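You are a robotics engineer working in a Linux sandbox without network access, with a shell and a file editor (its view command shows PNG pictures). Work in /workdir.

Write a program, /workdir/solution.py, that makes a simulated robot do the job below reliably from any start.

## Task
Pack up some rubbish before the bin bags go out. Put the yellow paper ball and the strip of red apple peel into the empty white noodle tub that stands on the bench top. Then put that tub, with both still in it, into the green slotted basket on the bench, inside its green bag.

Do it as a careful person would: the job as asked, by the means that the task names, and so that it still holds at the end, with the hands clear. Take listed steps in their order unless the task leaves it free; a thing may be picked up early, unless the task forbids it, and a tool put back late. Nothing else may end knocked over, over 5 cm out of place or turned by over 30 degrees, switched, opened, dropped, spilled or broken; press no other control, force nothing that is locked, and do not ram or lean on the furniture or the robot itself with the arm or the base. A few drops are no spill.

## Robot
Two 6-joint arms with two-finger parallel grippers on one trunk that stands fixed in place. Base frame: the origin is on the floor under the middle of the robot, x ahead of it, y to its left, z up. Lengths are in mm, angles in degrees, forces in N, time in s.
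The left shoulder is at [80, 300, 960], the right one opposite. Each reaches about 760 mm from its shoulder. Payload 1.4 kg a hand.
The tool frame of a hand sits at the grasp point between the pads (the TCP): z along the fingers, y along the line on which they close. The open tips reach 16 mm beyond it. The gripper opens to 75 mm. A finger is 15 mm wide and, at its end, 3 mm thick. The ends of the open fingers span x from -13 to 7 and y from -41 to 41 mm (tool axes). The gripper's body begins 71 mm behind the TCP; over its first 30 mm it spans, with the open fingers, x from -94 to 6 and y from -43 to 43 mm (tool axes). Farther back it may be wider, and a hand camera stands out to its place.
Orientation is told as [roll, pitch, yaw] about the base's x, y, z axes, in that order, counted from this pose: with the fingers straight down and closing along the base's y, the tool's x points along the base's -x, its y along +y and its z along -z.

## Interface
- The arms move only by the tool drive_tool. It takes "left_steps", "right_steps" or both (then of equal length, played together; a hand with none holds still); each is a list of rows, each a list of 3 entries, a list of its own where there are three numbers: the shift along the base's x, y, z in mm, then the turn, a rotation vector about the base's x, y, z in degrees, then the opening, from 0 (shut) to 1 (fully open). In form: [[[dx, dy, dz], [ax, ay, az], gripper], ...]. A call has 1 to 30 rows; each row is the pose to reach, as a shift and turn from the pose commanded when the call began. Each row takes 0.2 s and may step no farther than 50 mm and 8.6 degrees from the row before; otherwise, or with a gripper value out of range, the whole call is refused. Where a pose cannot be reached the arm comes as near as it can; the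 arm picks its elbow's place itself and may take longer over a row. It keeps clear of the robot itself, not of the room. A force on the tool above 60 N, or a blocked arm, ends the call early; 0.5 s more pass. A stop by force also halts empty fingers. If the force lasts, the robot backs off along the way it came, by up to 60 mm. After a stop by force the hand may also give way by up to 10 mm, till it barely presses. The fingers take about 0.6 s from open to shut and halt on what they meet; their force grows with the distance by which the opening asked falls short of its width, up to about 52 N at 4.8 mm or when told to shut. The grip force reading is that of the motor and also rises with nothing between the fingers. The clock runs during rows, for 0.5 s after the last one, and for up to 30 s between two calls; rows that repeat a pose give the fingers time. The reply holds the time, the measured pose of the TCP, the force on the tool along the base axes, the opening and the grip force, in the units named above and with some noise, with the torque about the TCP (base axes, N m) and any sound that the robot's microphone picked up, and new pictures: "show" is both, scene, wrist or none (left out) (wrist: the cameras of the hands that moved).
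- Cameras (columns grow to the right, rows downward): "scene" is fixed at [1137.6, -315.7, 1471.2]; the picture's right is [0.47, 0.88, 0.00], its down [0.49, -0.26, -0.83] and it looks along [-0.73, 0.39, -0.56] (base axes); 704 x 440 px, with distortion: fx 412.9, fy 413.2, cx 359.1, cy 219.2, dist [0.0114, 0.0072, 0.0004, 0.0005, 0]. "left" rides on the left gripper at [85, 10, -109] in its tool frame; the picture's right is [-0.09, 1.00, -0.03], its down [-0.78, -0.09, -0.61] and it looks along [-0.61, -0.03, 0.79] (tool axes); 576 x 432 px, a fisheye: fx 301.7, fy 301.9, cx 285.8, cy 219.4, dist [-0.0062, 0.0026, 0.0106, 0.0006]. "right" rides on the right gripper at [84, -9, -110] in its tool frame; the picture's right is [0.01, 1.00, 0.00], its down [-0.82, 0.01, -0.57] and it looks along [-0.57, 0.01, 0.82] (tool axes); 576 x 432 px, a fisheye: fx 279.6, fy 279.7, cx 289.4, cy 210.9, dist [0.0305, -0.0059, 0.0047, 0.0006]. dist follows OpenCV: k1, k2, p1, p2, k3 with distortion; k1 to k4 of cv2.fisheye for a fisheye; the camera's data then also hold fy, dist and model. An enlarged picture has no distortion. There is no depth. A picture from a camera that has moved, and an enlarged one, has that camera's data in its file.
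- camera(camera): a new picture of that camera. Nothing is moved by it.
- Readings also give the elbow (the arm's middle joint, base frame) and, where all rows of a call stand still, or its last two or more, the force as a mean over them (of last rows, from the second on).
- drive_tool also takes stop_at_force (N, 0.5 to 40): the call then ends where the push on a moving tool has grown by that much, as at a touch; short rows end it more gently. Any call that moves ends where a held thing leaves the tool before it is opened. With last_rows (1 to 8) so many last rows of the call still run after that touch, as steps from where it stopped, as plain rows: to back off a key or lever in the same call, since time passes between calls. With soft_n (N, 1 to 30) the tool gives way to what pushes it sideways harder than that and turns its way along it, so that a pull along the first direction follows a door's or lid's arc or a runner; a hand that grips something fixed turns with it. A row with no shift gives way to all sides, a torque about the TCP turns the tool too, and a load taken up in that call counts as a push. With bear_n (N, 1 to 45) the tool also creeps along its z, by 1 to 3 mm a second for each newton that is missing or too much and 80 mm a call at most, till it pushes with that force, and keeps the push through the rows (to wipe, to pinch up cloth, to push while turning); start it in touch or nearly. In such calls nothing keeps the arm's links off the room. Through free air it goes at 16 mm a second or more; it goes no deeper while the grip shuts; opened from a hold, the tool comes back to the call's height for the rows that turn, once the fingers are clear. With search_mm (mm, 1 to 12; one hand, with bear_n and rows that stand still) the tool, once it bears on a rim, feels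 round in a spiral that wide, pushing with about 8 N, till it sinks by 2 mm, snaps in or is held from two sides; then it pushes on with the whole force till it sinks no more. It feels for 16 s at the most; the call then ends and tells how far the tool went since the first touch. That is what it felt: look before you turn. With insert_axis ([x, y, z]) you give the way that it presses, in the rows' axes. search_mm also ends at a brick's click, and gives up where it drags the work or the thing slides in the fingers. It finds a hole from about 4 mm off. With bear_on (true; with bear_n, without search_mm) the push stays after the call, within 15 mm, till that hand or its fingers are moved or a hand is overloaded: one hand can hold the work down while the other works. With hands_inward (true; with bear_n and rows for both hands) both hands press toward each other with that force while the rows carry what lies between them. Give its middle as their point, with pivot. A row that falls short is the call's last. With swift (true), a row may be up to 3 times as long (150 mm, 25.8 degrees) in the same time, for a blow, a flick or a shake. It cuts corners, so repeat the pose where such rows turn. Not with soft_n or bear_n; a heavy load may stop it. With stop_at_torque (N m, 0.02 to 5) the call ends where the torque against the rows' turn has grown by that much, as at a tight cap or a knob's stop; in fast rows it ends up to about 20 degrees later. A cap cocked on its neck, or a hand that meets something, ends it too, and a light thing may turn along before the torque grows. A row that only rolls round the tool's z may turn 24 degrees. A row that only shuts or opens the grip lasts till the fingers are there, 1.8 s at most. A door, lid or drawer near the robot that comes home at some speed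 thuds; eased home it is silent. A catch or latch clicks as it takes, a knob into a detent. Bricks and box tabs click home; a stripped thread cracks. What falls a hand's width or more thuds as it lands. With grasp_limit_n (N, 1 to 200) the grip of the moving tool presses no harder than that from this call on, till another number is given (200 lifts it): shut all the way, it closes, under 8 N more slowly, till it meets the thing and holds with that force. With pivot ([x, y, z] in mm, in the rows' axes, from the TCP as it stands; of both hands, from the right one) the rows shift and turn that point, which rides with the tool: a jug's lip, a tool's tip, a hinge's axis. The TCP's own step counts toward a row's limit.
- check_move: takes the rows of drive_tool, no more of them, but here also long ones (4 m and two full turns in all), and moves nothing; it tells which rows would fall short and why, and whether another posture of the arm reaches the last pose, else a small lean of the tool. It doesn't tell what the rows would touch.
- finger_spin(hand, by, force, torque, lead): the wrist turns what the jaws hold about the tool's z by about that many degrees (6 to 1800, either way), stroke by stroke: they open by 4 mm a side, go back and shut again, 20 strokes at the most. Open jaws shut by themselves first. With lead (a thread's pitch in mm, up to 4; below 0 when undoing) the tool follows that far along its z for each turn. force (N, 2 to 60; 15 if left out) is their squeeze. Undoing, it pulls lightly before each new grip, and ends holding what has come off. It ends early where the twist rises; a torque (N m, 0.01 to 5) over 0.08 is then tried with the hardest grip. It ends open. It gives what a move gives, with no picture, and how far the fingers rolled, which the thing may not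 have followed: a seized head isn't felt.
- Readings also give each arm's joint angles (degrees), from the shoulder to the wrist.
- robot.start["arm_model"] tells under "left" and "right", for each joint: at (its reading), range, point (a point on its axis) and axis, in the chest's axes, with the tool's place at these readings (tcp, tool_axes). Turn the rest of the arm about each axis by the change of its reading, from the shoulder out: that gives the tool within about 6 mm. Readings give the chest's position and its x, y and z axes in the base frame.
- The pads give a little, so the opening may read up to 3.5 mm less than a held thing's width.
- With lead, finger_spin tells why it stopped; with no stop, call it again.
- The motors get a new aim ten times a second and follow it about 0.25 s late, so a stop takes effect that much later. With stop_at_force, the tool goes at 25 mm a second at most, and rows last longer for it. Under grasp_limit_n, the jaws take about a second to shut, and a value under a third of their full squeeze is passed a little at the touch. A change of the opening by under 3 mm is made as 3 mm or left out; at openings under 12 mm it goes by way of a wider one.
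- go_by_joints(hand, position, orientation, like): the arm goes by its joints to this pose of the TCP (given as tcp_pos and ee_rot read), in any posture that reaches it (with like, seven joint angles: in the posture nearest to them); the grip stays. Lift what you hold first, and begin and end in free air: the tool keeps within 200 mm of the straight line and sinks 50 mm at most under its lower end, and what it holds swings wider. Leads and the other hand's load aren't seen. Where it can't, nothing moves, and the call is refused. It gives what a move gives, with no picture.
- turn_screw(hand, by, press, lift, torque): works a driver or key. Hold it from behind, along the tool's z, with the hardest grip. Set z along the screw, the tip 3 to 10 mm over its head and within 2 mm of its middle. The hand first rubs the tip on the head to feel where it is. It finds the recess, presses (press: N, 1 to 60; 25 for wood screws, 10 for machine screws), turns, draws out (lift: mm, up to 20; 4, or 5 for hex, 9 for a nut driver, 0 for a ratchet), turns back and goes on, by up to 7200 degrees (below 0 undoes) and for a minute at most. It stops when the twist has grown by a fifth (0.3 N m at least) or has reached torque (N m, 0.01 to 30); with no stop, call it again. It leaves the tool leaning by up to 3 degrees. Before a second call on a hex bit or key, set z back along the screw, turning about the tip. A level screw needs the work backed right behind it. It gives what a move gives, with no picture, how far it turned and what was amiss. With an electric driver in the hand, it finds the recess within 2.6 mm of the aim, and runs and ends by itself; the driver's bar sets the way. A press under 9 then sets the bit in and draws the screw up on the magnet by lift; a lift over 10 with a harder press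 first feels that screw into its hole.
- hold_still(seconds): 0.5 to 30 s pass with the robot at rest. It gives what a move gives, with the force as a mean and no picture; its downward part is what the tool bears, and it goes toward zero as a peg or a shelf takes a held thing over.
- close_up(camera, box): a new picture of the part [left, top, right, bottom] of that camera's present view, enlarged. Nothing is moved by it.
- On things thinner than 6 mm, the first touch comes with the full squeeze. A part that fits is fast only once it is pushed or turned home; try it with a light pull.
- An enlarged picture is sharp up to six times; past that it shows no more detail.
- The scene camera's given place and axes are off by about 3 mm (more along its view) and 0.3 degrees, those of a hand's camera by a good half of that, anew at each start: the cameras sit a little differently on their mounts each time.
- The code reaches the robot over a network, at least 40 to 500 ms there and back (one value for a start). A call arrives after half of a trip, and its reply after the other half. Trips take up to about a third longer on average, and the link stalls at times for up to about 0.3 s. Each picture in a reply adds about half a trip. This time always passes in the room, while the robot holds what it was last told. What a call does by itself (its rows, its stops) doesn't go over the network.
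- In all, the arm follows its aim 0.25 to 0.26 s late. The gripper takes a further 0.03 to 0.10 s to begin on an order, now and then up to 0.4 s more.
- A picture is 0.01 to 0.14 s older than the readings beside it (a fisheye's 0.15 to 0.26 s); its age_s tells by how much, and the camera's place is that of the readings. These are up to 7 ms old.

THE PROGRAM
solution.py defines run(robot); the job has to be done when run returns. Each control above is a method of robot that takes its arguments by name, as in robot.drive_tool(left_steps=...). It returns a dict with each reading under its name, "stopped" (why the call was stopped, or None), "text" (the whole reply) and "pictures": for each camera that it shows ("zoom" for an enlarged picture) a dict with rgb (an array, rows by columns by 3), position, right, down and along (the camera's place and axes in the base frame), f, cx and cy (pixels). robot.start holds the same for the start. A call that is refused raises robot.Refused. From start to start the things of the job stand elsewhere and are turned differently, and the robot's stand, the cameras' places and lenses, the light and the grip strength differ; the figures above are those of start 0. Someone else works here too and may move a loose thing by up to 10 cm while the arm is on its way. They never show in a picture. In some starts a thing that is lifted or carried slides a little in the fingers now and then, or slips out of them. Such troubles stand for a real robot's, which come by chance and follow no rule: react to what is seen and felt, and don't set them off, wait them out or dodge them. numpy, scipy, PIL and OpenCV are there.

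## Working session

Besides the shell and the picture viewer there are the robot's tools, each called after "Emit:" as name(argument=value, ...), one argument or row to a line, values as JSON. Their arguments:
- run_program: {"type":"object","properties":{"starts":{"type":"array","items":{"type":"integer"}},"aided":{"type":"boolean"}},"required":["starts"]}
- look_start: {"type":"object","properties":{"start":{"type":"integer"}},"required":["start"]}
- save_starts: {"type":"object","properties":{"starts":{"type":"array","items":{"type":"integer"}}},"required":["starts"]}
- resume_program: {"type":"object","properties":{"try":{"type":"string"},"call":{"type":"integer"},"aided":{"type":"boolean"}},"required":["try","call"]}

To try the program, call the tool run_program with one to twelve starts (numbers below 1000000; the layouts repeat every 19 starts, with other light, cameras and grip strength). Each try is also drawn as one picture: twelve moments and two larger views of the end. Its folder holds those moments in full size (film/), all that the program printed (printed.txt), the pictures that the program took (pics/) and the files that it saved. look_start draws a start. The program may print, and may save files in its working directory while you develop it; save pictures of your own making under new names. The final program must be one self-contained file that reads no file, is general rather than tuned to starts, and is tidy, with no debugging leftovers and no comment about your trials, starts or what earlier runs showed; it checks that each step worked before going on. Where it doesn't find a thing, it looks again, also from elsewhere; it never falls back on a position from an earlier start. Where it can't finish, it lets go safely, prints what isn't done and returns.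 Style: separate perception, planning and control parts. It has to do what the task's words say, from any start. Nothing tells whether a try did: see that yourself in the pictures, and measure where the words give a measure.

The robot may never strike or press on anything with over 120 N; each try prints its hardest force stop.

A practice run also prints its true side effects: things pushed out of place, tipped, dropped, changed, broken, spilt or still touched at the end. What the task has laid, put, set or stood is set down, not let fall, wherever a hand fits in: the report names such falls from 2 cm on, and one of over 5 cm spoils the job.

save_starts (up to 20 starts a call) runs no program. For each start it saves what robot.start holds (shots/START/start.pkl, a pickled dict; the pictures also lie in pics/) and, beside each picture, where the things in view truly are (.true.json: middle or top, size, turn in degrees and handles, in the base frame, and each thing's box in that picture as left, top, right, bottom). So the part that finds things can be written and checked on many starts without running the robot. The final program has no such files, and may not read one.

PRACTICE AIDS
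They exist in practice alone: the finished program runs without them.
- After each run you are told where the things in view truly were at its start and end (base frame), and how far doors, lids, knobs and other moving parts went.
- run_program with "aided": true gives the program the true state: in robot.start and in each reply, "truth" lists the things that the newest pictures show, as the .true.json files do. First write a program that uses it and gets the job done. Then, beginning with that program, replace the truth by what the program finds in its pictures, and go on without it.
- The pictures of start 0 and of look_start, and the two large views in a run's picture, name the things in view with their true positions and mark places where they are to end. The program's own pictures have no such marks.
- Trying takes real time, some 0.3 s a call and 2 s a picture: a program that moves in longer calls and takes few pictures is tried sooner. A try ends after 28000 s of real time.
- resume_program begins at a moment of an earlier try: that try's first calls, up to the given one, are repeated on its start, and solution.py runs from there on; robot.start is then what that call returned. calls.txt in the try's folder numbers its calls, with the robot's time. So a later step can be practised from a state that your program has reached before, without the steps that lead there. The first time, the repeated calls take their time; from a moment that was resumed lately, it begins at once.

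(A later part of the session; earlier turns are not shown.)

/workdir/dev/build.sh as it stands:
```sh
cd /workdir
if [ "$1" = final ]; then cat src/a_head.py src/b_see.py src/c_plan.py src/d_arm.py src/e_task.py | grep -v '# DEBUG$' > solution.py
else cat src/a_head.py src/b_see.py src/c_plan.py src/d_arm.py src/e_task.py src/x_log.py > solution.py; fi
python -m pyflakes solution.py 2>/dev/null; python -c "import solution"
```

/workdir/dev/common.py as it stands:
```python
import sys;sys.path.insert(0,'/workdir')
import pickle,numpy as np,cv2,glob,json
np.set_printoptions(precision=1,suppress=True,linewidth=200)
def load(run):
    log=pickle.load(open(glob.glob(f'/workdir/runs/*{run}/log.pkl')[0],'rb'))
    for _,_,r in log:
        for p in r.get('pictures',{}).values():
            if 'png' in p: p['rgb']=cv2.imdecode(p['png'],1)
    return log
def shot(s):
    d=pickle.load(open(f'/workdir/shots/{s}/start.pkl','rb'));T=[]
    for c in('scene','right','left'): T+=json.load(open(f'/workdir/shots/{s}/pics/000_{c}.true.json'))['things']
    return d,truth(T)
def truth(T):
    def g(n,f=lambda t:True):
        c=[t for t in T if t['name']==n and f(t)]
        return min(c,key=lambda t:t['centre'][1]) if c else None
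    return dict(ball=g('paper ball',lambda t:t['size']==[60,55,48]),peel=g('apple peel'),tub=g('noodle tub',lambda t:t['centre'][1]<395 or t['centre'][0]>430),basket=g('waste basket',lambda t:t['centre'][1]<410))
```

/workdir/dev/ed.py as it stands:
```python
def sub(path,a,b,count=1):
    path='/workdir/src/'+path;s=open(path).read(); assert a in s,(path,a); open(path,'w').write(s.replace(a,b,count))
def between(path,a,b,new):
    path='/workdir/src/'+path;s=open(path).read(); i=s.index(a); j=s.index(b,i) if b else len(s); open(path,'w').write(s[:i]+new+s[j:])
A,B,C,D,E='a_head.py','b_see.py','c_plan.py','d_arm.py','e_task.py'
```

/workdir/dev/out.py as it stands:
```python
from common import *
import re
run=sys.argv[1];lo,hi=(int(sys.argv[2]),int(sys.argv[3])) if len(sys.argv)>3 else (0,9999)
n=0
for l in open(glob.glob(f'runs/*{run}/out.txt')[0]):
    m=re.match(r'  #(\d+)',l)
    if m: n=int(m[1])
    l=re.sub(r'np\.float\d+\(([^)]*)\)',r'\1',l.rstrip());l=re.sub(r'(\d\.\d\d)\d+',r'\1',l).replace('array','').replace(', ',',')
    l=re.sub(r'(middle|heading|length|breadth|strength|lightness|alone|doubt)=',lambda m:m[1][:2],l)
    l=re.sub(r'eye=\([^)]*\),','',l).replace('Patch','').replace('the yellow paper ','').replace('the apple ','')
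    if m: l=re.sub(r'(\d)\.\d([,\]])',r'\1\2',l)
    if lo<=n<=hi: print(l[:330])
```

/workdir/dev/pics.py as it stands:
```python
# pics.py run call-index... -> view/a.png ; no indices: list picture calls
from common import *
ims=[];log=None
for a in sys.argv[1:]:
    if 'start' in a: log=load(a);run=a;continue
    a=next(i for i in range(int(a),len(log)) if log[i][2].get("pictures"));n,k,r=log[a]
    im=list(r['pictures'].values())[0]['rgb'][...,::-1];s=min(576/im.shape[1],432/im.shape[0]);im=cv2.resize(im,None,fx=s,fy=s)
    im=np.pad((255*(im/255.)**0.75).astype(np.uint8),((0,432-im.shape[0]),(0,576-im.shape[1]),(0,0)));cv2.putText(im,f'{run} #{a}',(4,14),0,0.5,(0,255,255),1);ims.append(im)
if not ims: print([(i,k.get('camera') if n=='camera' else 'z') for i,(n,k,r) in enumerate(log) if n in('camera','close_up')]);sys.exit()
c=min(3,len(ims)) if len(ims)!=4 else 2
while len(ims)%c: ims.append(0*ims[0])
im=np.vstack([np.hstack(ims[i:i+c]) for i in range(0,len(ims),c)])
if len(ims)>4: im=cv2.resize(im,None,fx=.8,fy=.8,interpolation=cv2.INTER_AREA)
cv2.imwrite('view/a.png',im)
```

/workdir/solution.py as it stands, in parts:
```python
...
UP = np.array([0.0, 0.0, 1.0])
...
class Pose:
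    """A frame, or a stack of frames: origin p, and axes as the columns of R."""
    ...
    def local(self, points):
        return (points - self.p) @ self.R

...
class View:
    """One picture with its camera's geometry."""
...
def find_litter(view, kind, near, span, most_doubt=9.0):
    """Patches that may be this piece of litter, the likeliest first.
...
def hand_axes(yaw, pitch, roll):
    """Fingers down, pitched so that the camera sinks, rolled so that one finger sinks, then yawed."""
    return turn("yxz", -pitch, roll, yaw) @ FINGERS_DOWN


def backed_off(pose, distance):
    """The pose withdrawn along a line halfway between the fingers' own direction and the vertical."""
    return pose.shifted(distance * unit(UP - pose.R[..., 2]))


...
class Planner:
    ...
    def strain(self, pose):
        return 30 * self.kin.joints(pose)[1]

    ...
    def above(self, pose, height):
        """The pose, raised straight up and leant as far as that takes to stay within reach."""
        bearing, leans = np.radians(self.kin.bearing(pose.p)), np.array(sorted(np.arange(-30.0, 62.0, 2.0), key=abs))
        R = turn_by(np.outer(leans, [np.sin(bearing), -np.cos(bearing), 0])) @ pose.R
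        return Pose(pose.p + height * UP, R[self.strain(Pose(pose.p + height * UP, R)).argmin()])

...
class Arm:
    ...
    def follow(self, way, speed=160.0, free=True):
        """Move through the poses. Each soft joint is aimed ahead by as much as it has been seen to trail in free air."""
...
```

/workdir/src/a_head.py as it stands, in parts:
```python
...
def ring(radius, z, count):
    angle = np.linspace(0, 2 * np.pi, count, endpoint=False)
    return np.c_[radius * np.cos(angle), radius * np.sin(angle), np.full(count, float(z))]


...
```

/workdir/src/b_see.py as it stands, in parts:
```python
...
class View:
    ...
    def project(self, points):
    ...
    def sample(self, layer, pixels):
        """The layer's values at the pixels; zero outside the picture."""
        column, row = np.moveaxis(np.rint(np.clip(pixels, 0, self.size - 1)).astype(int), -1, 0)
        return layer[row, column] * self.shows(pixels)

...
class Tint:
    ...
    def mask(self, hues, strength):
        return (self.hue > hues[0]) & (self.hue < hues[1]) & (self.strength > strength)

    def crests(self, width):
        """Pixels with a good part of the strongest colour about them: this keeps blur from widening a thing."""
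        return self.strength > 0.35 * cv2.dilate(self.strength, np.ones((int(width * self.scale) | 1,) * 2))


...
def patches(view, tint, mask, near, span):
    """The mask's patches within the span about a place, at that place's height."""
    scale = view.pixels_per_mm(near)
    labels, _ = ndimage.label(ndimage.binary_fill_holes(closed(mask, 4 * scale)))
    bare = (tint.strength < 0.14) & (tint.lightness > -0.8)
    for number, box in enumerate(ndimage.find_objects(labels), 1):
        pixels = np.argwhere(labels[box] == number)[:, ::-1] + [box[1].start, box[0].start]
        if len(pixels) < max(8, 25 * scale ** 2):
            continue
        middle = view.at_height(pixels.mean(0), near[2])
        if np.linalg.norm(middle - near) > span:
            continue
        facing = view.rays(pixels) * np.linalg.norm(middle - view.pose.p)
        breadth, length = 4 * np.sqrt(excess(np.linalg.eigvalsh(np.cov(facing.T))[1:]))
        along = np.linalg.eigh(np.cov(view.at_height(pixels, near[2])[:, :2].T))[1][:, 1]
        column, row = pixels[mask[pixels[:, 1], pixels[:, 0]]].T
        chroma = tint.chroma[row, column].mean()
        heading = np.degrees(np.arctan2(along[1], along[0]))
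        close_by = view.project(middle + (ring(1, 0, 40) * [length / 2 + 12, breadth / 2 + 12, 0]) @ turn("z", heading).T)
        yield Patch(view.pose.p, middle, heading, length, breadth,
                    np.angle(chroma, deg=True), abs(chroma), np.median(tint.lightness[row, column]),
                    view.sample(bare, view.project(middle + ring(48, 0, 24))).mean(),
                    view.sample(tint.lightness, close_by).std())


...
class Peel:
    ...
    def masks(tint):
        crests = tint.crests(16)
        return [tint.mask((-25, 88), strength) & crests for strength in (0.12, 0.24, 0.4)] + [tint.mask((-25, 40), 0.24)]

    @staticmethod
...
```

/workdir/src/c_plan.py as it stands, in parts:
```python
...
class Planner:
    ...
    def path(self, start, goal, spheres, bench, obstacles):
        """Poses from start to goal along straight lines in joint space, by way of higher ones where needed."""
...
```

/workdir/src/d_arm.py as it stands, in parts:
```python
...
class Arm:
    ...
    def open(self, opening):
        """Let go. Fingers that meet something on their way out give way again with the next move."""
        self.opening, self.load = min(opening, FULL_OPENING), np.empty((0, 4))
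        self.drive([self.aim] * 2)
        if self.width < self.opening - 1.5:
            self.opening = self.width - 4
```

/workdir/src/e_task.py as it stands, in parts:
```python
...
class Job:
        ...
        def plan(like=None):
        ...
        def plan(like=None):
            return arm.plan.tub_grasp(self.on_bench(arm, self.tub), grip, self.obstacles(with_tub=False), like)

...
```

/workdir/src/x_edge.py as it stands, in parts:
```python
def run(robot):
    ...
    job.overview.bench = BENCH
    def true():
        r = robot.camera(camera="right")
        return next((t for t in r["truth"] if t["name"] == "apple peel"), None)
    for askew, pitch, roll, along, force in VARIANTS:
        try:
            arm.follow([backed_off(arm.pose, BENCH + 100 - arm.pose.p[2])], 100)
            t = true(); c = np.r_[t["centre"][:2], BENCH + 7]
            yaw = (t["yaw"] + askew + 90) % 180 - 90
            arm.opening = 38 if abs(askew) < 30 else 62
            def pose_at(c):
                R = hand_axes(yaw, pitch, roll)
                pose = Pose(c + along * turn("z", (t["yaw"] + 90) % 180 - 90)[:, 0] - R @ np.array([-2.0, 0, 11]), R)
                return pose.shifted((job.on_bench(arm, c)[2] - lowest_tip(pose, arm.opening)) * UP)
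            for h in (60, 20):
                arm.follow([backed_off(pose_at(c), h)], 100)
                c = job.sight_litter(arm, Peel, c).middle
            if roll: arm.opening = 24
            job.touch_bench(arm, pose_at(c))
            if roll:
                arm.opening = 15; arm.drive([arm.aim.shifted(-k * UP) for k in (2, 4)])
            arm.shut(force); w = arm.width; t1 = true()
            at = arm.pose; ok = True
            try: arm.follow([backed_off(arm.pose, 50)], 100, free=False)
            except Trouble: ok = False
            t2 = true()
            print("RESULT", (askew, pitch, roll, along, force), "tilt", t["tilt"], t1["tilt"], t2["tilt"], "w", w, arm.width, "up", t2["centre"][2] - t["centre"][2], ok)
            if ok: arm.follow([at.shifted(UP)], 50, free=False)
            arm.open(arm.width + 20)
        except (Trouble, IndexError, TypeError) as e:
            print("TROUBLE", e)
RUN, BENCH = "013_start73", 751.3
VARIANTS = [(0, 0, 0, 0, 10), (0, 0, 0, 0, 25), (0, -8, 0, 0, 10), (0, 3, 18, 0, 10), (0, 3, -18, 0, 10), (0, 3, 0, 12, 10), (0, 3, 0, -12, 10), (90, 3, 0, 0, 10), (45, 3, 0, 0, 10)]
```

View /workdir/view/a.png

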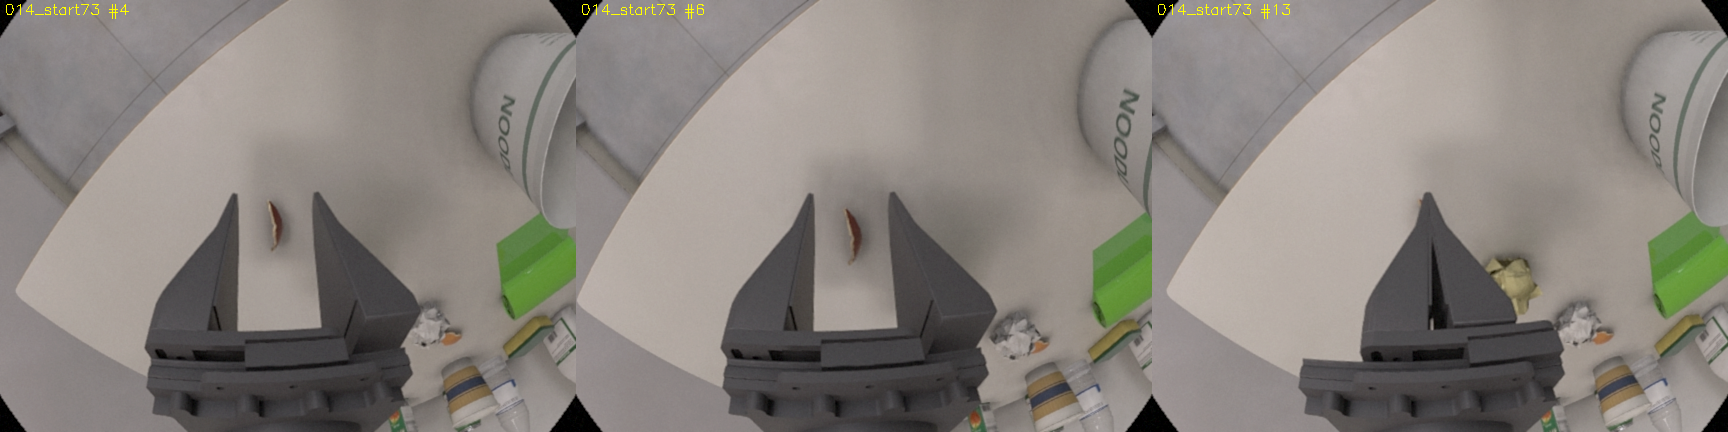

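```bash
cd /workdir; python - <<'X'
import sys; sys.path.insert(0,'dev')
from common import *
for run in ('011_start73','011_start74','013_start81','012_start81'):
  log=pickle.load(open(f'runs/{run}/log.pkl','rb'));last=None
  for i,(n,k,r) in enumerate(log):
    t=truth(r.get('truth',[]))['peel']; last=t or last
    if r.get('stopped'): print(run,i,r['right_tcp_pos'],last['centre'],last['tilt'],last['yaw'],bool(t),r['stopped'][:60])
X
python dev/out.py 011_start73 30 75 | cut -c1-160 | grep -v sight
```

```text
011_start73 41 [517.0, -221.4, 813.7] [522.0, -206.0, 756.0] 56 -112.0 True stopped in row 4 (right hand): the held thing left the tool;
011_start74 43 [468.5, -15.1, 920.2] [551.0, -30.0, 764.0] 164 -25.0 True stopped in row 9 (right hand): the held thing left the tool;
013_start81 112 [467.1, -10.7, 786.3] [477.0, 15.0, 774.0] 60 67.0 True stopped in row 2 (right hand): the force on the tool passed 
013_start81 142 [525.7, 58.4, 828.6] [607.0, 102.0, 770.0] 168 29.0 True stopped in row 9 (right hand): the held thing left the tool;
012_start81 118 [591.9, -110.3, 787.5] [614.0, -110.0, 769.0] 47 -12.0 True stopped in row 2 (right hand): the held thing left the tool;
012_start81 133 [602.3, -113.1, 780.0] [650.0, -49.0, 769.0] 47 -7.0 True stopped in row 1 (right hand): the held thing left the tool;
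  #33 t49.7 r n11 d[65,-196,-36] p[514,-225,864] r[4,-17,60] F[11,1,0] w38.4 g0.0
in tool [ 16.1  -5.4 108.3]
grasp [ 518.1 -211.2  755.8] [53.  16.9  3.9] 6.25
  #35 t51.9 r n6 d[-4,6,-65] p[515,-222,811] r[3,-18,63] F[-2,-1,2] w38.4 g0.1
in tool [ 5.2 -0.5 56.3]
grasp [ 517.6 -210.4  756.1] [54.  17.5  4.1] 6.63
  #37 t54.2 r n7 d[0,7,-40] p[515,-215,770] r[3,-18,64] F[-5,-0,2] w38.4 g0.0
  #38 t55.5 r n3 d[0,-1,-6] p[515,-215,769] r[3,-18,64] F[-0,-0,3] w38.4 g0.0
touch 2 3.88 [-0.4 -0.2  3.1]
in tool [ 1.  -0.8 11.7]
  #40 t58.8 r n2 d[0,0,0] p[519,-214,769] r[2,-19,64] F[2,0,3] w8.2 g7.0
  #41 t60.6 r n6 d[7,-13,98] p[517,-221,813] r[3,-18,63] F[0,1,-0] w0.0 g0.0 stopped in row 4 (right hand): the held thing left the tool; the commanded pose is 
TROUBLE the right arm was stopped: stopped in row 4 (right hand): the held thing left the tool; the commanded pose is now the measured one
  #42 t62.8 r n8 d[0,0,0] p[517,-221,813] r[3,-18,63] F[0,0,-0] w0.0 g0.2
  #43 t64.1 r n2 d[0,0,0] p[516,-221,814] r[3,-18,63] F[-3,-0,-1] w13.9 g0.0
  #44 t66.2 r n7 d[1,0,92] p[516,-221,897] r[3,-18,63] F[-1,-0,-2] w13.9 g0.1
  #45 t69.7 r n14 d[-242,-80,212] p[278,-300,1120] r[0,-35,-0] F[2,-0,4] w13.9 g0.1
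survey [464.5 -73.8 747.6] [514.5 256.2 747.6]
  #49 t76.7 r n21 d[176,277,-212] p[453,-26,909] r[-8,9,101] F[-5,-6,-1] w13.9 g0.1
areas 1998.99 0.0 0.0
in tub {'ball': ([-7.5,14.2,28. ])}
  #53 t82.5 r n21 d[-173,-275,212] p[278,-299,1117] r[-0,-35,0] F[2,2,3] w13.9 g0.1
  #58 t86.0 r n10 d[109,208,-38] p[387,-95,1082] r[0,-21,31] F[1,0,1] w13.9 g0.0
search [504.1  14.8 747.6] None
  #60 t89.3 r n12 d[57,-244,-5] p[446,-334,1080] r[-0,-20,-5] F[-5,1,-2] w13.9 g0.0
search [ 606.4 -320.7  747.6] None
  #62 t91.8 r n8 d[-145,38,-16] p[303,-299,1061] r[0,-11,0] F[3,-0,3] w13.9 g0.0
search [ 387.3 -276.1  747.6] None
  #64 t94.9 r n11 d[-73,185,9] p[227,-113,1068] r[0,-14,48] F[0,-1,-0] w13.9 g0.1
search [269.8 -20.7 747.6] None
  #66 t98.2 r n12 d[52,-188,47] p[278,-301,1117] r[-0,-34,-0] F[1,1,3] w13.9 g0.0
  #67 t100.8 l n10 d[109,-207,-37] p[388,94,1080] r[0,-19,-32] F[-8,4,-7] w0.0 g43.5
search [556.1   9.6 747.6] (mi([754.9,  0.2,754.6]),he67.51,le49.80,br16.16,hue=38.78,st0.38,li-0.39,al1.0,do2.30)
locate (mi([754.9,  0.2,754.6]),he67.51,le49.80,br16.16,hue=38.78,st0.38,li-0.39,al1.0,do2.30)
grasp [754.9   0.2 754.6] [-19.5  55.   25. ] 2268.67
TROUBLE peel is out of reach
  #69 t104.3 l n11 d[-109,207,38] p[279,299,1118] r[0,-34,-0] F[1,-2,0] w38.1 g0.1
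survey [463.7 -72.9 747.6] [514.5 256.2 747.6]
  #73 t111.3 r n21 d[184,279,-210] p[462,-24,910] r[-10,8,99] F[-3,-4,0] w13.9 g0.0
areas 2024.56 0.0 0.0
in tub {'ball': ([-7.8,15.2,28. ])}
```

```bash
cd /workdir; python - <<'X'
s=open('src/x_edge.py').read()
s=s.replace('RUN, BENCH = "013_start73", 751.3','RUN, BENCH = "011_start73", 751.3')
s=s.replace('''            for h in (60, 20):
                arm.follow([backed_off(pose_at(c), h)], 100)''','''            for h in (60, 20):
                arm.follow([arm.plan.above(backed_off(pose_at(c), h), 0)], 100)''')
s=s.replace('"tilt", t["tilt"]','"strain", arm.plan.strain(pose_at(c)).round(), at.local(c), "tilt", t["tilt"]')
s=s.replace('(90, 3, 0, 0, 10), (45, 3, 0, 0, 10)','(-90, 3, 0, 0, 10), (-45, 3, 0, 0, 10)')
s=s.replace('yaw = (t["yaw"] + askew + 90) % 180 - 90','yaw = (t["yaw"] + askew + 70) % 180 - 70')
open('src/x_edge.py','w').write(s)
X
cat src/[a-d]_*.py src/e_task.py src/x_edge.py src/x_log.py > solution.py
```

```text
(no output)
```

Emit:
resume_program(
  try="011_start73",
  call=41,
  aided=true,
)

```text
start 73: the program ran to its end; ended at 242 s after 139 calls; force stops 0; side effects: the hand isn't clear of peel; picture: runs/015_start73/film.png
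truly, at the start (base frame, mm): paper ball middle [644.0, -186.0, 776.0], turned 74.0 degrees; noodle tub middle [466.0, -79.0, 795.0], turned 40.0 degrees; apple peel middle [517.0, -205.0, 757.0], turned -115.0 degrees; waste basket middle [512.0, 257.0, 857.0], turned 40.0 degrees; black bin's bag middle [343.0, 502.0, 898.0]; black waste bin middle [340.0, 506.0, 872.0], turned 40.0 degrees; green basket's bag middle [510.0, 258.0, 891.0]; black bin's bag drawstring middle [344.0, 504.0, 921.0]; green basket's bag drawstring middle [513.0, 266.0, 893.0]; noodle tub middle [342.0, 498.0, 801.0], turned 80.0 degrees; greasy napkin middle [342.0, 497.0, 792.0], turned 165.0 degrees; waste basket middle [625.0, 510.0, 857.0], turned 40.0 degrees; paper ball middle [718.0, -80.0, 776.0], turned -27.0 degrees; outer folded bag strip middle [654.0, 90.0, 764.0], its own corners [[535.0, 67.0, 752.0], [612.0, -24.0, 752.0], [694.0, 45.0, 753.0], [616.0, 136.0, 753.0]], 37% lying open; bin bag roll middle [670.0, 103.0, 771.0], turned -50.0 degrees; inner folded bag strip middle [670.0, 103.0, 768.0], its own corners [[617.0, 137.0, 753.0], [694.0, 45.0, 753.0], [711.0, 59.0, 753.0], [633.0, 150.0, 753.0]], 15% lying open
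truly, at the end (base frame, mm): paper ball middle [514.0, -53.0, 779.0], turned 12.0 degrees; noodle tub middle [520.0, -47.0, 807.0], turned 19.0 degrees; apple peel middle [524.0, -208.0, 756.0], turned -136.0 degrees; waste basket middle [512.0, 257.0, 857.0], turned 40.0 degrees; paper ball middle [718.0, -80.0, 776.0], turned -27.0 degrees; black bin's bag drawstring middle [344.0, 504.0, 921.0]; black bin's bag middle [343.0, 502.0, 898.0]; green basket's bag drawstring middle [513.0, 267.0, 892.0]; green basket's bag middle [510.0, 258.0, 891.0]; outer folded bag strip middle [654.0, 90.0, 764.0], its own corners [[535.0, 67.0, 752.0], [612.0, -24.0, 752.0], [694.0, 45.0, 753.0], [616.0, 136.0, 753.0]], 37% lying open; black waste bin middle [340.0, 506.0, 872.0], turned 40.0 degrees; orange peel middle [783.0, 3.0, 759.0], turned 63.0 degrees; inner folded bag strip middle [670.0, 103.0, 768.0], its own corners [[617.0, 137.0, 753.0], [694.0, 45.0, 753.0], [711.0, 59.0, 753.0], [633.0, 150.0, 753.0]], 15% lying open; bin bag roll middle [670.0, 103.0, 771.0], turned -50.0 degrees; noodle tub middle [342.0, 498.0, 801.0], turned 80.0 degrees; greasy napkin middle [342.0, 497.0, 792.0], turned 165.0 degrees
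```

```bash
cd /workdir; grep -E "RESULT|TROUBLE" runs/015_start73/out.txt
```

```text
RESULT (0, 0, 0, 0, 10) strain 0.0 [-2.8 -1.   8.8] tilt 56 57 57 w 8.8 8.8 up 47.0 True
RESULT (0, 0, 0, 0, 25) strain 0.0 [-3.5 -1.7  8.8] tilt 56 57 57 w 8.2 8.2 up 49.0 True
RESULT (0, -8, 0, 0, 10) strain 0.0 [-4.6  3.2  9.3] tilt 56 56 56 w 0.0 0.0 up 0.0 True
RESULT (0, 3, 18, 0, 10) strain 1244.0 [ -4.4 -12.4  28.6] tilt 56 56 56 w 0.0 0.0 up 0.0 True
RESULT (0, 3, -18, 0, 10) strain 0.0 [ 0.4 10.4 29.1] tilt 56 56 56 w 0.0 0.0 up 0.0 True
RESULT (0, 3, 0, 12, 10) strain 0.0 [ 9.7 -0.3  9.8] tilt 56 56 91 w 11.2 9.2 up 41.0 True
RESULT (0, 3, 0, -12, 10) strain 0.0 [-15.1  -2.9  10.1] tilt 56 56 59 w 3.9 3.6 up 42.0 True
RESULT (-90, 3, 0, 0, 10) strain 0.0 [-2.2  0.2 10.3] tilt 56 56 58 w 45.6 45.6 up 41.0 True
RESULT (-45, 3, 0, 0, 10) strain 0.0 [-1.7 -3.7  9.5] tilt 56 55 55 w 10.0 9.9 up 35.0 True
```

```bash
cd /workdir; python - <<'X'
s=open('src/x_edge.py').read()
s=s.replace('''                R = hand_axes(yaw, pitch, roll)
''','''                R = hand_axes(yaw, pitch, roll)
                R = arm.plan.above(Pose(c + 12 * UP + 10 * R[:, 2] * [1, 1, 0], R), 0).R
''')
s=s.replace('"strain", arm.plan.strain(pose_at(c)).round()','"rot", at.R[2, :2] * 57, t["yaw"]')
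s=s[:s.index('RUN, BENCH =')]+'''RUN, BENCH = "013_start73", 751.3
VARIANTS = [(0, 14, 0, a, f) for a, f in ((4, 10), (4, 25), (0, 25), (0, 10), (-6, 10), (-12, 10), (8, 10))] + [(90, 3, 0, 0, 10), (0, 14, 0, 12, 10), (0, 14, 0, 16, 10)]
'''
open('src/x_edge.py','w').write(s)
X
cat src/[a-d]_*.py src/e_task.py src/x_edge.py src/x_log.py > solution.py
```

```text
(no output)
```

Emit:
resume_program(
  try="013_start73",
  call=141,
  aided=true,
)

```text
start 73: the program ran to its end; ended at 369 s after 124 calls; force stops 0; side effects: the hand isn't clear of peel; picture: runs/016_start73/film.png
truly, at the start (base frame, mm): paper ball middle [644.0, -186.0, 776.0], turned 74.0 degrees; noodle tub middle [466.0, -79.0, 795.0], turned 40.0 degrees; apple peel middle [517.0, -205.0, 757.0], turned -115.0 degrees; waste basket middle [512.0, 257.0, 857.0], turned 40.0 degrees; black bin's bag middle [343.0, 502.0, 898.0]; black waste bin middle [340.0, 506.0, 872.0], turned 40.0 degrees; green basket's bag middle [510.0, 258.0, 891.0]; black bin's bag drawstring middle [344.0, 504.0, 921.0]; green basket's bag drawstring middle [513.0, 266.0, 893.0]; noodle tub middle [342.0, 498.0, 801.0], turned 80.0 degrees; greasy napkin middle [342.0, 497.0, 792.0], turned 165.0 degrees; waste basket middle [625.0, 510.0, 857.0], turned 40.0 degrees; paper ball middle [718.0, -80.0, 776.0], turned -27.0 degrees; outer folded bag strip middle [654.0, 90.0, 764.0], its own corners [[535.0, 67.0, 752.0], [612.0, -24.0, 752.0], [694.0, 45.0, 753.0], [616.0, 136.0, 753.0]], 37% lying open; bin bag roll middle [670.0, 103.0, 771.0], turned -50.0 degrees; inner folded bag strip middle [670.0, 103.0, 768.0], its own corners [[617.0, 137.0, 753.0], [694.0, 45.0,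 753.0], [711.0, 59.0, 753.0], [633.0, 150.0, 753.0]], 15% lying open
truly, at the end (base frame, mm): paper ball middle [644.0, -186.0, 776.0], turned 74.0 degrees; noodle tub middle [466.0, -79.0, 795.0], turned 40.0 degrees; apple peel middle [657.0, -328.0, 756.0], turned -24.0 degrees; waste basket middle [512.0, 257.0, 857.0], turned 40.0 degrees; paper ball middle [718.0, -80.0, 776.0], turned -27.0 degrees; paper ball middle [926.0, -309.0, 773.0], turned 20.0 degrees; black bin's bag drawstring middle [344.0, 504.0, 921.0]; black bin's bag middle [343.0, 502.0, 898.0]; green basket's bag drawstring middle [513.0, 267.0, 892.0]; green basket's bag middle [510.0, 258.0, 891.0]; black waste bin middle [340.0, 506.0, 872.0], turned 40.0 degrees; orange peel middle [783.0, 3.0, 759.0], turned 63.0 degrees; orange peel middle [1003.0, -239.0, 758.0], turned -155.0 degrees; noodle tub middle [342.0, 498.0, 801.0], turned 80.0 degrees; greasy napkin middle [342.0, 497.0, 792.0], turned 165.0 degrees; outer folded bag strip middle [654.0, 90.0, 764.0], its own corners [[535.0, 67.0, 752.0], [612.0, -24.0, 752.0], [694.0, 45.0, 753.0], [616.0, 136.0, 753.0]], 37% lying open
```

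```bash
cd /workdir; grep -E "RESULT|TROUBLE" runs/016_start73/out.txt
```

```text
RESULT (0, 14, 0, 4, 10) rot [-14.6  -0.6] 6.0 [ 5.   2.4 10.8] tilt 56 56 56 w 8.3 0.0 up 0.0 False
TROUBLE the right arm was stopped: stopped in row 1 (right hand): the held thing left the tool; the commanded pose is now the measured one
TROUBLE the right arm was stopped: stopped in row 2 (right hand): the held thing left the tool; the commanded pose is now the measured one
TROUBLE the right arm was stopped: stopped in row 2 (right hand): the held thing left the tool; the commanded pose is now the measured one
RESULT (0, 14, 0, -6, 10) rot [-18.2   1. ] -22.0 [-4.5  2.5 12.2] tilt 56 56 56 w 0.0 0.0 up 0.0 True
RESULT (0, 14, 0, -12, 10) rot [-16.9   1.6] -35.0 [-14.    1.7  16. ] tilt 56 68 56 w 0.0 0.0 up 0.0 True
TROUBLE the right arm was stopped: stopped in row 2 (right hand): the held thing left the tool; the commanded pose is now the measured one
RESULT (90, 3, 0, 0, 10) rot [-12.4 -12.4] -41.0 [-4.   0.8 12.3] tilt 56 64 56 w 0.0 0.0 up 0.0 True
TROUBLE the right arm was stopped: stopped in row 2 (right hand): the held thing left the tool; the commanded pose is now the measured one
RESULT (0, 14, 0, 16, 10) rot [-25.1   4.8] -25.0 [18.  -0.2  4.2] tilt 56 79 79 w 9.5 9.5 up 46.0 True
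```

```bash
cd /workdir; cat dev/lit2.py; python dev/pics.py 013_start81 147 149 153; cp view/a.png view/b.png; python dev/crop.py peel 013_start81 147 149 153 157 159; python - <<'X'
import sys; sys.path.insert(0,'dev')
from common import *
import solution as S
log=load('013_start81')
for i in (147,149,153,157,159,163,177):
    r=log[i][2]; v=S.View(r['pictures']['right']); c=np.array(truth(r['truth'])['peel']['centre'],float)
    for p in S.find_litter(v,S.Peel,c,60,500)[:2]: print(i,p.middle-c,*[f'{k[:3]}{x:.2f}' for k,x in vars(p).items() if np.ndim(x)==0])
X
```

```text
from common import *
import solution as S,collections
F={};FP=collections.defaultdict(list)
def feat(p): return np.array([p.doubt,p.length,p.breadth,p.hue,100*p.strength,100*p.lightness,100*p.alone,100*p.unevenness])
def rec(tag,K,v,tr,b,id,tilt):
    tr=np.array(tr,float);cam=tag.split()[0];near=np.r_[tr[:2],b+K.middle_height] if cam!='scene' else np.r_[540,20,b+K.middle_height]
    if not v.shows(v.project(tr),15): return
    c=S.find_litter(v,K,near,dict(scene=500,zoom=200,far=350,wrist=150)[cam],40)
    good=[p for p in c if p.misses(tr)<(25 if cam in('scene','zoom') else 55)];bad=[p for p in c if not any(p is g for g in good)]
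    if K is S.Peel: tag+=' up' if tilt<25 else ' side' if tilt<120 else ' flip'
    if not good or good[0].doubt>6: FP['MISS '+tag].append(id+(f'({good[0].doubt:.0f})' if good else ''))
    if good: F.setdefault(tag,[]).append(feat(good[0]))
    for p in bad:
        if p.doubt<10 and min(np.linalg.norm(p.middle[:2]-[80,y]) for y in(-300,300))<760 and not any(T[k] and p.misses(np.array(T[k]['centre']))<60 for k in('ball','tub') if k not in tag): F.setdefault("zz false "+cam,[]).append(feat(p)); FP['false '+' '.join(tag.split()[:2])].append(f'\n    {p.doubt:.1f} {id} {p.middle.round()} {feat(p).round()}')
kinds=[k for k in(('ball',S.Ball),('peel',S.Peel)) if k[0] in sys.argv]
for s in range(60):
    d,T=shot(s);v=S.View(d['pictures']['scene']);b=T['tub']['foot_top_z'][0]
    for k,K in kinds: rec('scene '+k,K,v,T[k]['centre'],b,f's{s}',T[k]['tilt'])
for d in sorted(glob.glob('runs/009*')+glob.glob('runs/01*')):
    log=load(d[5:])
    if 'truth' not in log[0][2]: continue
    b=truth(log[0][2]['truth'])['tub']['foot_top_z'][0]
    for i,(n,kw,r) in enumerate(log[:110] if '011' in d else log):
        if n not in('camera','close_up'): continue
        T=truth(r['truth']);cam,p=list(r['pictures'].items())[0];v=S.View(p)
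        for k,K in kinds:
            t=T[k]
            if not t or not -3<t['centre'][2]-b<K.middle_height+(0.6 if k=='peel' else 2): continue
            c=cam if cam in('scene','zoom') else 'far' if np.linalg.norm(v.pose.p-t['centre'])>300 else 'wrist'
            rec(c+' '+k,K,v,t['centre'],b,f'{d[6:8]}_{d[14:]}#{i}',t['tilt'])
for k,v in sorted(FP.items()): print(k,len(v),*sorted(v)[:10 if 'false' in k else 16])
print('doubt len br hue str light alone')
for k,v in sorted(F.items()): print(k,len(v),np.percentile(v,[3,50,97],axis=0).round().astype(int).tolist())Traceback (most recent call last):
  File "<stdin>", line 6, in <module>
KeyError: 'right'
```

View /workdir/view/b.png

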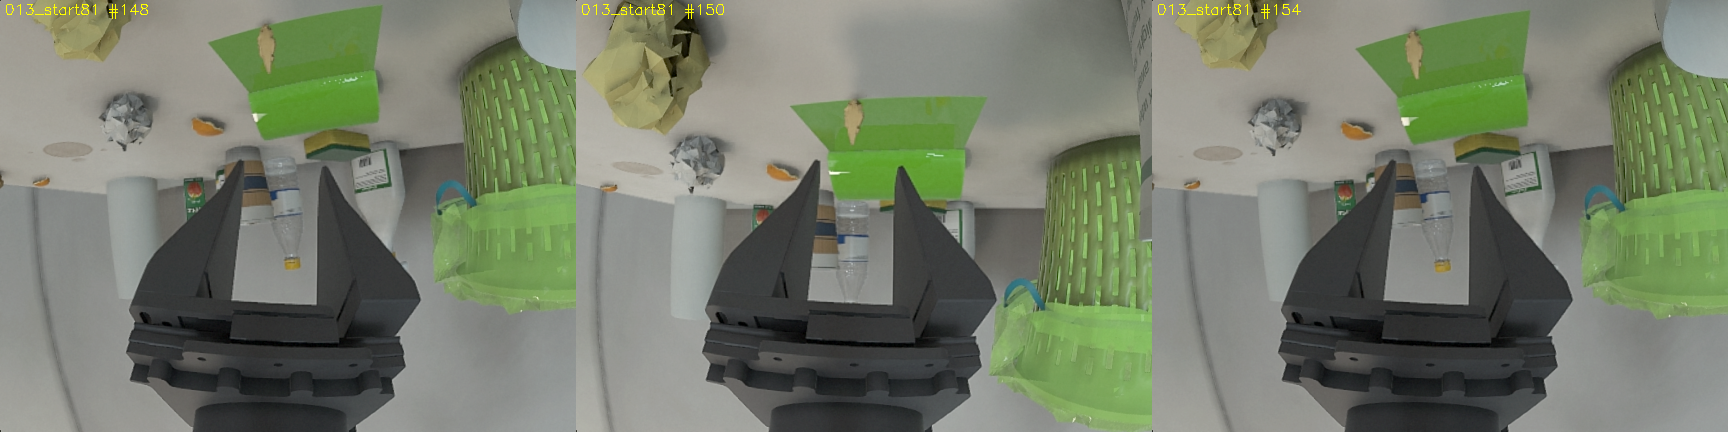

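View /workdir/view/a.png

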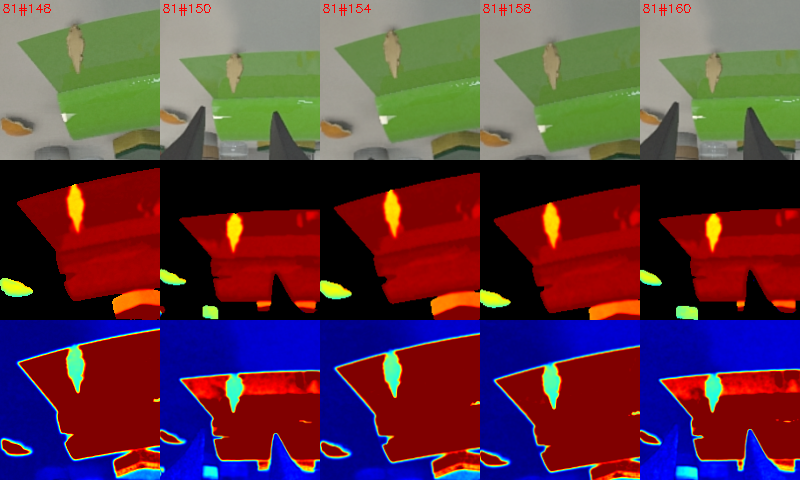

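```bash
cd /workdir; sh dev/build.sh; python dev/lit2.py peel > /tmp/before.txt 2>&1; cd dev; python - <<'X'
from ed import *
sub(B,'''    def crests(self, width):
        """Pixels with a good part of the strongest colour about them: this keeps blur from widening a thing."""
        return self.strength > 0.35 * cv2.dilate(self.strength, np.ones((int(width * self.scale) | 1,) * 2))
''','''    def crests(self, hues, width):
        """Pixels with a good part of the strongest such colour about them: this keeps blur from widening a thing."""
        strength = self.strength * self.mask(hues, 0)
        return strength > 0.35 * cv2.dilate(strength, np.ones((int(width * self.scale) | 1,) * 2))
''')
sub(B,'''        crests = tint.crests(16)
        return [tint.mask((-25, 88), strength) & crests for strength in (0.12, 0.24, 0.4)] + [tint.mask((-25, 40), 0.24)]
''','''        warm = tint.crests((-25, 88), 16)
        return [warm & (tint.strength > least) for least in (0.12, 0.24, 0.4)] + [tint.mask((-25, 40), 0.24)]
''')
sub(B,'''    bare = (tint.strength < 0.14) & (tint.lightness > -0.8)
''','''    ground = ((tint.strength < 0.14) | tint.mask((100, 130), 0)) & (tint.lightness > -0.8)
''')
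sub(B,'view.sample(bare, view.project(middle + ring(48','view.sample(ground, view.project(middle + ring(48')
X
cd ..; sh dev/build.sh; python dev/lit2.py peel > /tmp/after.txt 2>&1; cut -c1-400 /tmp/before.txt | head -60 | grep -v "^ " ; echo; cut -c1-400 /tmp/after.txt
```

```text
MISS far peel flip 2 11_74#69 11_74#95
MISS far peel side 10 11_73#101(14) 11_73#105 11_73#107(12) 11_73#59(10) 11_73#63 11_73#65 11_73#68 11_73#84 11_73#86(13) 11_73#89
MISS far peel up 11 10_66#30 10_67#32 10_67#54(20) 10_69#33(18) 11_75#18 11_75#20 11_78#18(8) 11_78#20 13_73#7 13_73#8 13_73#9
MISS scene peel side 6 12_74#103 12_74#46 12_82#100(8) 12_82#72(8) 12_82#82(8) 12_82#90(7)
MISS scene peel up 4 11_73#31(6) 11_73#4(8) 11_73#7(10) 13_73#4(8)
MISS wrist peel flip 24 13_73#109(11) 13_73#33(15) 13_73#47(14) 13_73#64(7) 13_73#79(8) 13_73#95(12) 13_81#146(11) 13_81#148(24) 13_81#150(28) 13_81#152(35) 13_81#154(27) 13_81#156(32) 13_81#158(16) 13_81#160(29) 13_81#162(35) 13_81#164(27)
MISS wrist peel side 29 14_73#104 14_73#106 14_73#11 14_73#119(21) 14_73#121(9) 14_73#128(17) 14_73#13 14_73#130(19) 14_73#135 14_73#137 14_73#26 14_73#28 14_73#41(21) 14_73#43(23) 14_73#51(7) 14_73#57
false far peel 17 
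false scene peel 6 
false wrist peel 7 
doubt len br hue str light alone
far peel flip 17 [[2, 23, 9, 63, 17, -22, 100, 2], [2, 35, 10, 67, 19, -16, 100, 3], [4, 43, 12, 74, 26, 1, 100, 17]]
far peel side 24 [[0, 14, 3, 22, 13, -121, 86, 3], [0, 40, 7, 39, 44, -85, 100, 7], [13, 46, 9, 58, 75, -43, 100, 24]]
far peel up 19 [[0, 21, 6, 10, 26, -109, 56, 3], [1, 29, 9, 23, 55, -91, 100, 11], [19, 43, 10, 41, 73, -55, 100, 72]]
scene peel flip 11 [[2, 28, 10, 62, 17, -12, 100, 2], [2, 29, 11, 63, 17, -11, 100, 3], [2, 39, 12, 72, 20, 5, 100, 4]]
scene peel side 20 [[0, 21, 4, 11, 14, -84, 83, 2], [3, 30, 6, 23, 16, -57, 100, 7], [8, 42, 11, 52, 46, -32, 100, 24]]
scene peel up 130 [[0, 25, 9, 1, 23, -109, 79, 2], [0, 37, 10, 19, 48, -80, 100, 5], [5, 42, 12, 42, 70, -56, 100, 12]]
wrist peel flip 51 [[2, 9, 7, 62, 20, -75, 21, 4], [5, 35, 10, 73, 23, -12, 88, 7], [35, 41, 12, 81, 37, -2, 100, 29]]
wrist peel side 274 [[0, 20, 5, 14, 18, -161, 46, 4], [0, 32, 7, 24, 46, -119, 92, 10], [12, 44, 9, 54, 77, -48, 100, 41]]
wrist peel up 99 [[0, 21, 7, -1, 46, -188, 58, 3], [0, 34, 10, 24, 69, -122, 92, 10], [3, 43, 11, 45, 93, -81, 100, 34]]
zoom peel flip 2 [[2, 40, 11, 70, 24, -6, 100, 3], [2, 42, 11, 74, 27, 1, 100, 4], [2, 45, 11, 79, 30, 8, 100, 5]]
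zoom peel side 17 [[0, 38, 9, 15, 25, -128, 68, 2], [1, 44, 9, 37, 40, -96, 100, 3], [4, 52, 11, 55, 78, -45, 100, 27]]
zoom peel up 35 [[0, 32, 9, 2, 48, -139, 58, 2], [0, 39, 10, 16, 80, -115, 100, 4], [1, 45, 11, 49, 103, -98, 100, 9]]
zz false far 17 [[4, 21, 3, 36, 13, -68, 35, 13], [7, 27, 6, 43, 25, -54, 50, 23], [9, 43, 13, 56, 36, -23, 100, 43]]
zz false scene 6 [[4, 24, 4, 36, 24, -87, 4, 2], [7, 27, 7, 47, 28, -72, 40, 14], [9, 46, 11, 48, 41, -58, 88, 37]]
zz false wrist 7 [[6, 27, 2, 38, 16, -84, 46, 15], [8, 31, 5, 42, 25, -47, 46, 27], [10, 39, 9, 44, 25, -22, 93, 42]]

MISS far peel flip 2 11_74#69 11_74#95
MISS far peel side 10 11_73#101(14) 11_73#105 11_73#107(12) 11_73#59(10) 11_73#63 11_73#65 11_73#68 11_73#84 11_73#86(13) 11_73#89
MISS far peel up 11 10_66#30 10_67#32 10_67#54(20) 10_69#33(18) 11_75#18 11_75#20 11_78#18(8) 11_78#20 13_73#7 13_73#8 13_73#9
MISS scene peel side 6 12_74#103 12_74#46 12_82#100(8) 12_82#72(8) 12_82#82(8) 12_82#90(7)
MISS scene peel up 4 11_73#31(6) 11_73#4(8) 11_73#7(10) 13_73#4(8)
MISS wrist peel flip 13 13_73#109(11) 13_73#33(15) 13_73#47(14) 13_73#64(7) 13_73#79(8) 13_73#95(12) 13_81#152(7) 13_81#156(7) 13_81#162(7) 13_81#166(7) 13_81#172(10) 13_81#176(7) 13_83#149(9)
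MISS wrist peel side 29 14_73#104 14_73#106 14_73#11 14_73#119(21) 14_73#121(9) 14_73#128(17) 14_73#13 14_73#130(19) 14_73#135 14_73#137 14_73#26 14_73#28 14_73#41(21) 14_73#43(23) 14_73#51(7) 14_73#57
false far peel 17 
    4.5 11_73#80 [ 566. -387.  759.] [  5.  27.   3.  56.  14. -23. 100.  19.] 
    4.5 13_73#8 [751.  16. 759.] [  4.  25.  13.  44.  35. -53.  54.  43.] 
    4.6 11_73#101 [ 567. -388.  759.] [  5.  34.   3.  54.  14. -24. 100.  19.] 
    4.6 11_73#59 [ 565. -386.  759.] [  5.  34.   3.  54.  14. -24. 100.  19.] 
    4.9 13_73#7 [751.  16. 759.] [  5.  23.  13.  43.  35. -53.  54.  42.] 
    5.1 13_73#9 [751.  16. 759.] [  5.  23.  13.  43.  36. -54.  54.  44.] 
    6.5 11_74#88 [291. -63. 766.] [  7.  30.   5.  37.  26. -68.  46.  22.] 
    6.7 11_74#86 [316. -65. 766.] [  7.  30.   6.  38.  25. -68.  46.  27.] 
    7.1 11_74#86 [ 362. -122.  766.] [  7.  25.   8.  37.  25. -68.  46.  25.] 
    7.6 11_74#60 [299. -49. 766.] [  8.  27.   7.  39.  25. -65.  46.  34.]
false scene peel 6 
    3.6 s26 [ 440. -151.  758.] [  4.  28.   3.  48.  41. -88.  67.  37.] 
    5.2 s8 [ 582. -338.  772.] [  5.  35.   6.  35.  30. -79.  29.  16.] 
    6.0 s8 [357. -79. 772.] [  6.  48.   8.  40.  26. -57.  92.  34.] 
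    8.2 12_81#106 [225.  -7. 772.] [  8.  27.   7.  48.  25. -64.  42.   2.] 
    8.5 s8 [188. -19. 772.] [  9.  26.  12.  47.  41. -80.   0.  13.] 
    8.8 12_81#121 [240.  21. 772.] [  9.  24.   8.  46.  24. -66.  38.   2.]
false wrist peel 7 
    6.1 12_80#14 [ 501. -142.  773.] [  6.  28.   2.  38.  14. -16. 100.  18.] 
    7.4 12_82#87 [359. -35. 774.] [  7.  37.   5.  43.  25. -84.  46.  27.] 
    7.6 12_82#77 [359. -34. 774.] [  8.  33.   5.  43.  25. -84.  46.  28.] 
    7.8 12_74#17 [ 513. -275.  766.] [  8.  31.   5.  45.  25. -47.  46.  14.] 
    8.2 12_74#14 [ 487. -245.  766.] [  8.  31.   5.  41.  25. -45.  46.  32.] 
    9.4 12_74#128 [ 525. -291.  766.] [  9.  26.  10.  39.  25. -58.  62.  44.] 
    9.7 11_74#34 [ 487. -244.  766.] [ 10.  39.   3.  42.  25. -47.  46.  25.]
doubt len br hue str light alone
far peel flip 17 [[2, 23, 9, 63, 17, -22, 100, 2], [2, 35, 10, 67, 19, -16, 100, 3], [4, 43, 12, 74, 26, 1, 100, 17]]
far peel side 24 [[0, 14, 3, 22, 13, -121, 86, 3], [0, 40, 7, 39, 44, -85, 100, 7], [13, 46, 9, 58, 75, -43, 100, 24]]
far peel up 19 [[0, 21, 6, 10, 26, -109, 56, 3], [1, 29, 9, 23, 55, -91, 100, 11], [19, 43, 10, 41, 73, -55, 100, 72]]
scene peel flip 11 [[2, 28, 10, 62, 17, -12, 100, 2], [2, 29, 11, 63, 17, -11, 100, 3], [2, 39, 12, 72, 20, 5, 100, 4]]
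scene peel side 20 [[0, 21, 4, 11, 14, -84, 83, 2], [3, 30, 6, 23, 16, -57, 100, 7], [8, 42, 11, 52, 46, -32, 100, 24]]
scene peel up 130 [[0, 25, 9, 1, 23, -109, 79, 2], [0, 37, 10, 19, 48, -80, 100, 5], [5, 42, 12, 42, 70, -56, 100, 12]]
wrist peel flip 51 [[2, 22, 9, 62, 20, -75, 62, 4], [2, 35, 10, 73, 23, -12, 96, 7], [13, 41, 12, 81, 37, 0, 100, 29]]
wrist peel side 274 [[0, 20, 5, 14, 18, -161, 46, 4], [0, 32, 7, 24, 46, -119, 92, 10], [12, 44, 9, 54, 77, -48, 100, 41]]
wrist peel up 99 [[0, 21, 7, -1, 46, -188, 58, 3], [0, 34, 10, 24, 69, -122, 92, 10], [3, 43, 11, 45, 93, -81, 100, 34]]
zoom peel flip 2 [[2, 40, 11, 70, 24, -6, 100, 3], [2, 42, 11, 74, 27, 1, 100, 4], [2, 45, 11, 79, 30, 8, 100, 5]]
zoom peel side 17 [[0, 38, 9, 15, 25, -128, 68, 2], [1, 44, 9, 37, 40, -96, 100, 3], [4, 52, 11, 55, 78, -45, 100, 27]]
zoom peel up 35 [[0, 32, 9, 2, 48, -139, 58, 2], [0, 39, 10, 16, 80, -115, 100, 4], [1, 45, 11, 49, 103, -98, 100, 9]]
zz false far 17 [[4, 21, 3, 36, 13, -68, 35, 13], [7, 27, 6, 43, 25, -54, 50, 23], [9, 43, 13, 56, 36, -23, 100, 43]]
zz false scene 6 [[4, 24, 4, 36, 24, -87, 4, 2], [7, 27, 7, 47, 28, -72, 40, 14], [9, 46, 11, 48, 41, -58, 88, 37]]
zz false wrist 7 [[6, 27, 2, 38, 16, -84, 46, 15], [8, 31, 5, 42, 25, -47, 46, 27], [10, 39, 9, 44, 25, -22, 93, 42]]
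```

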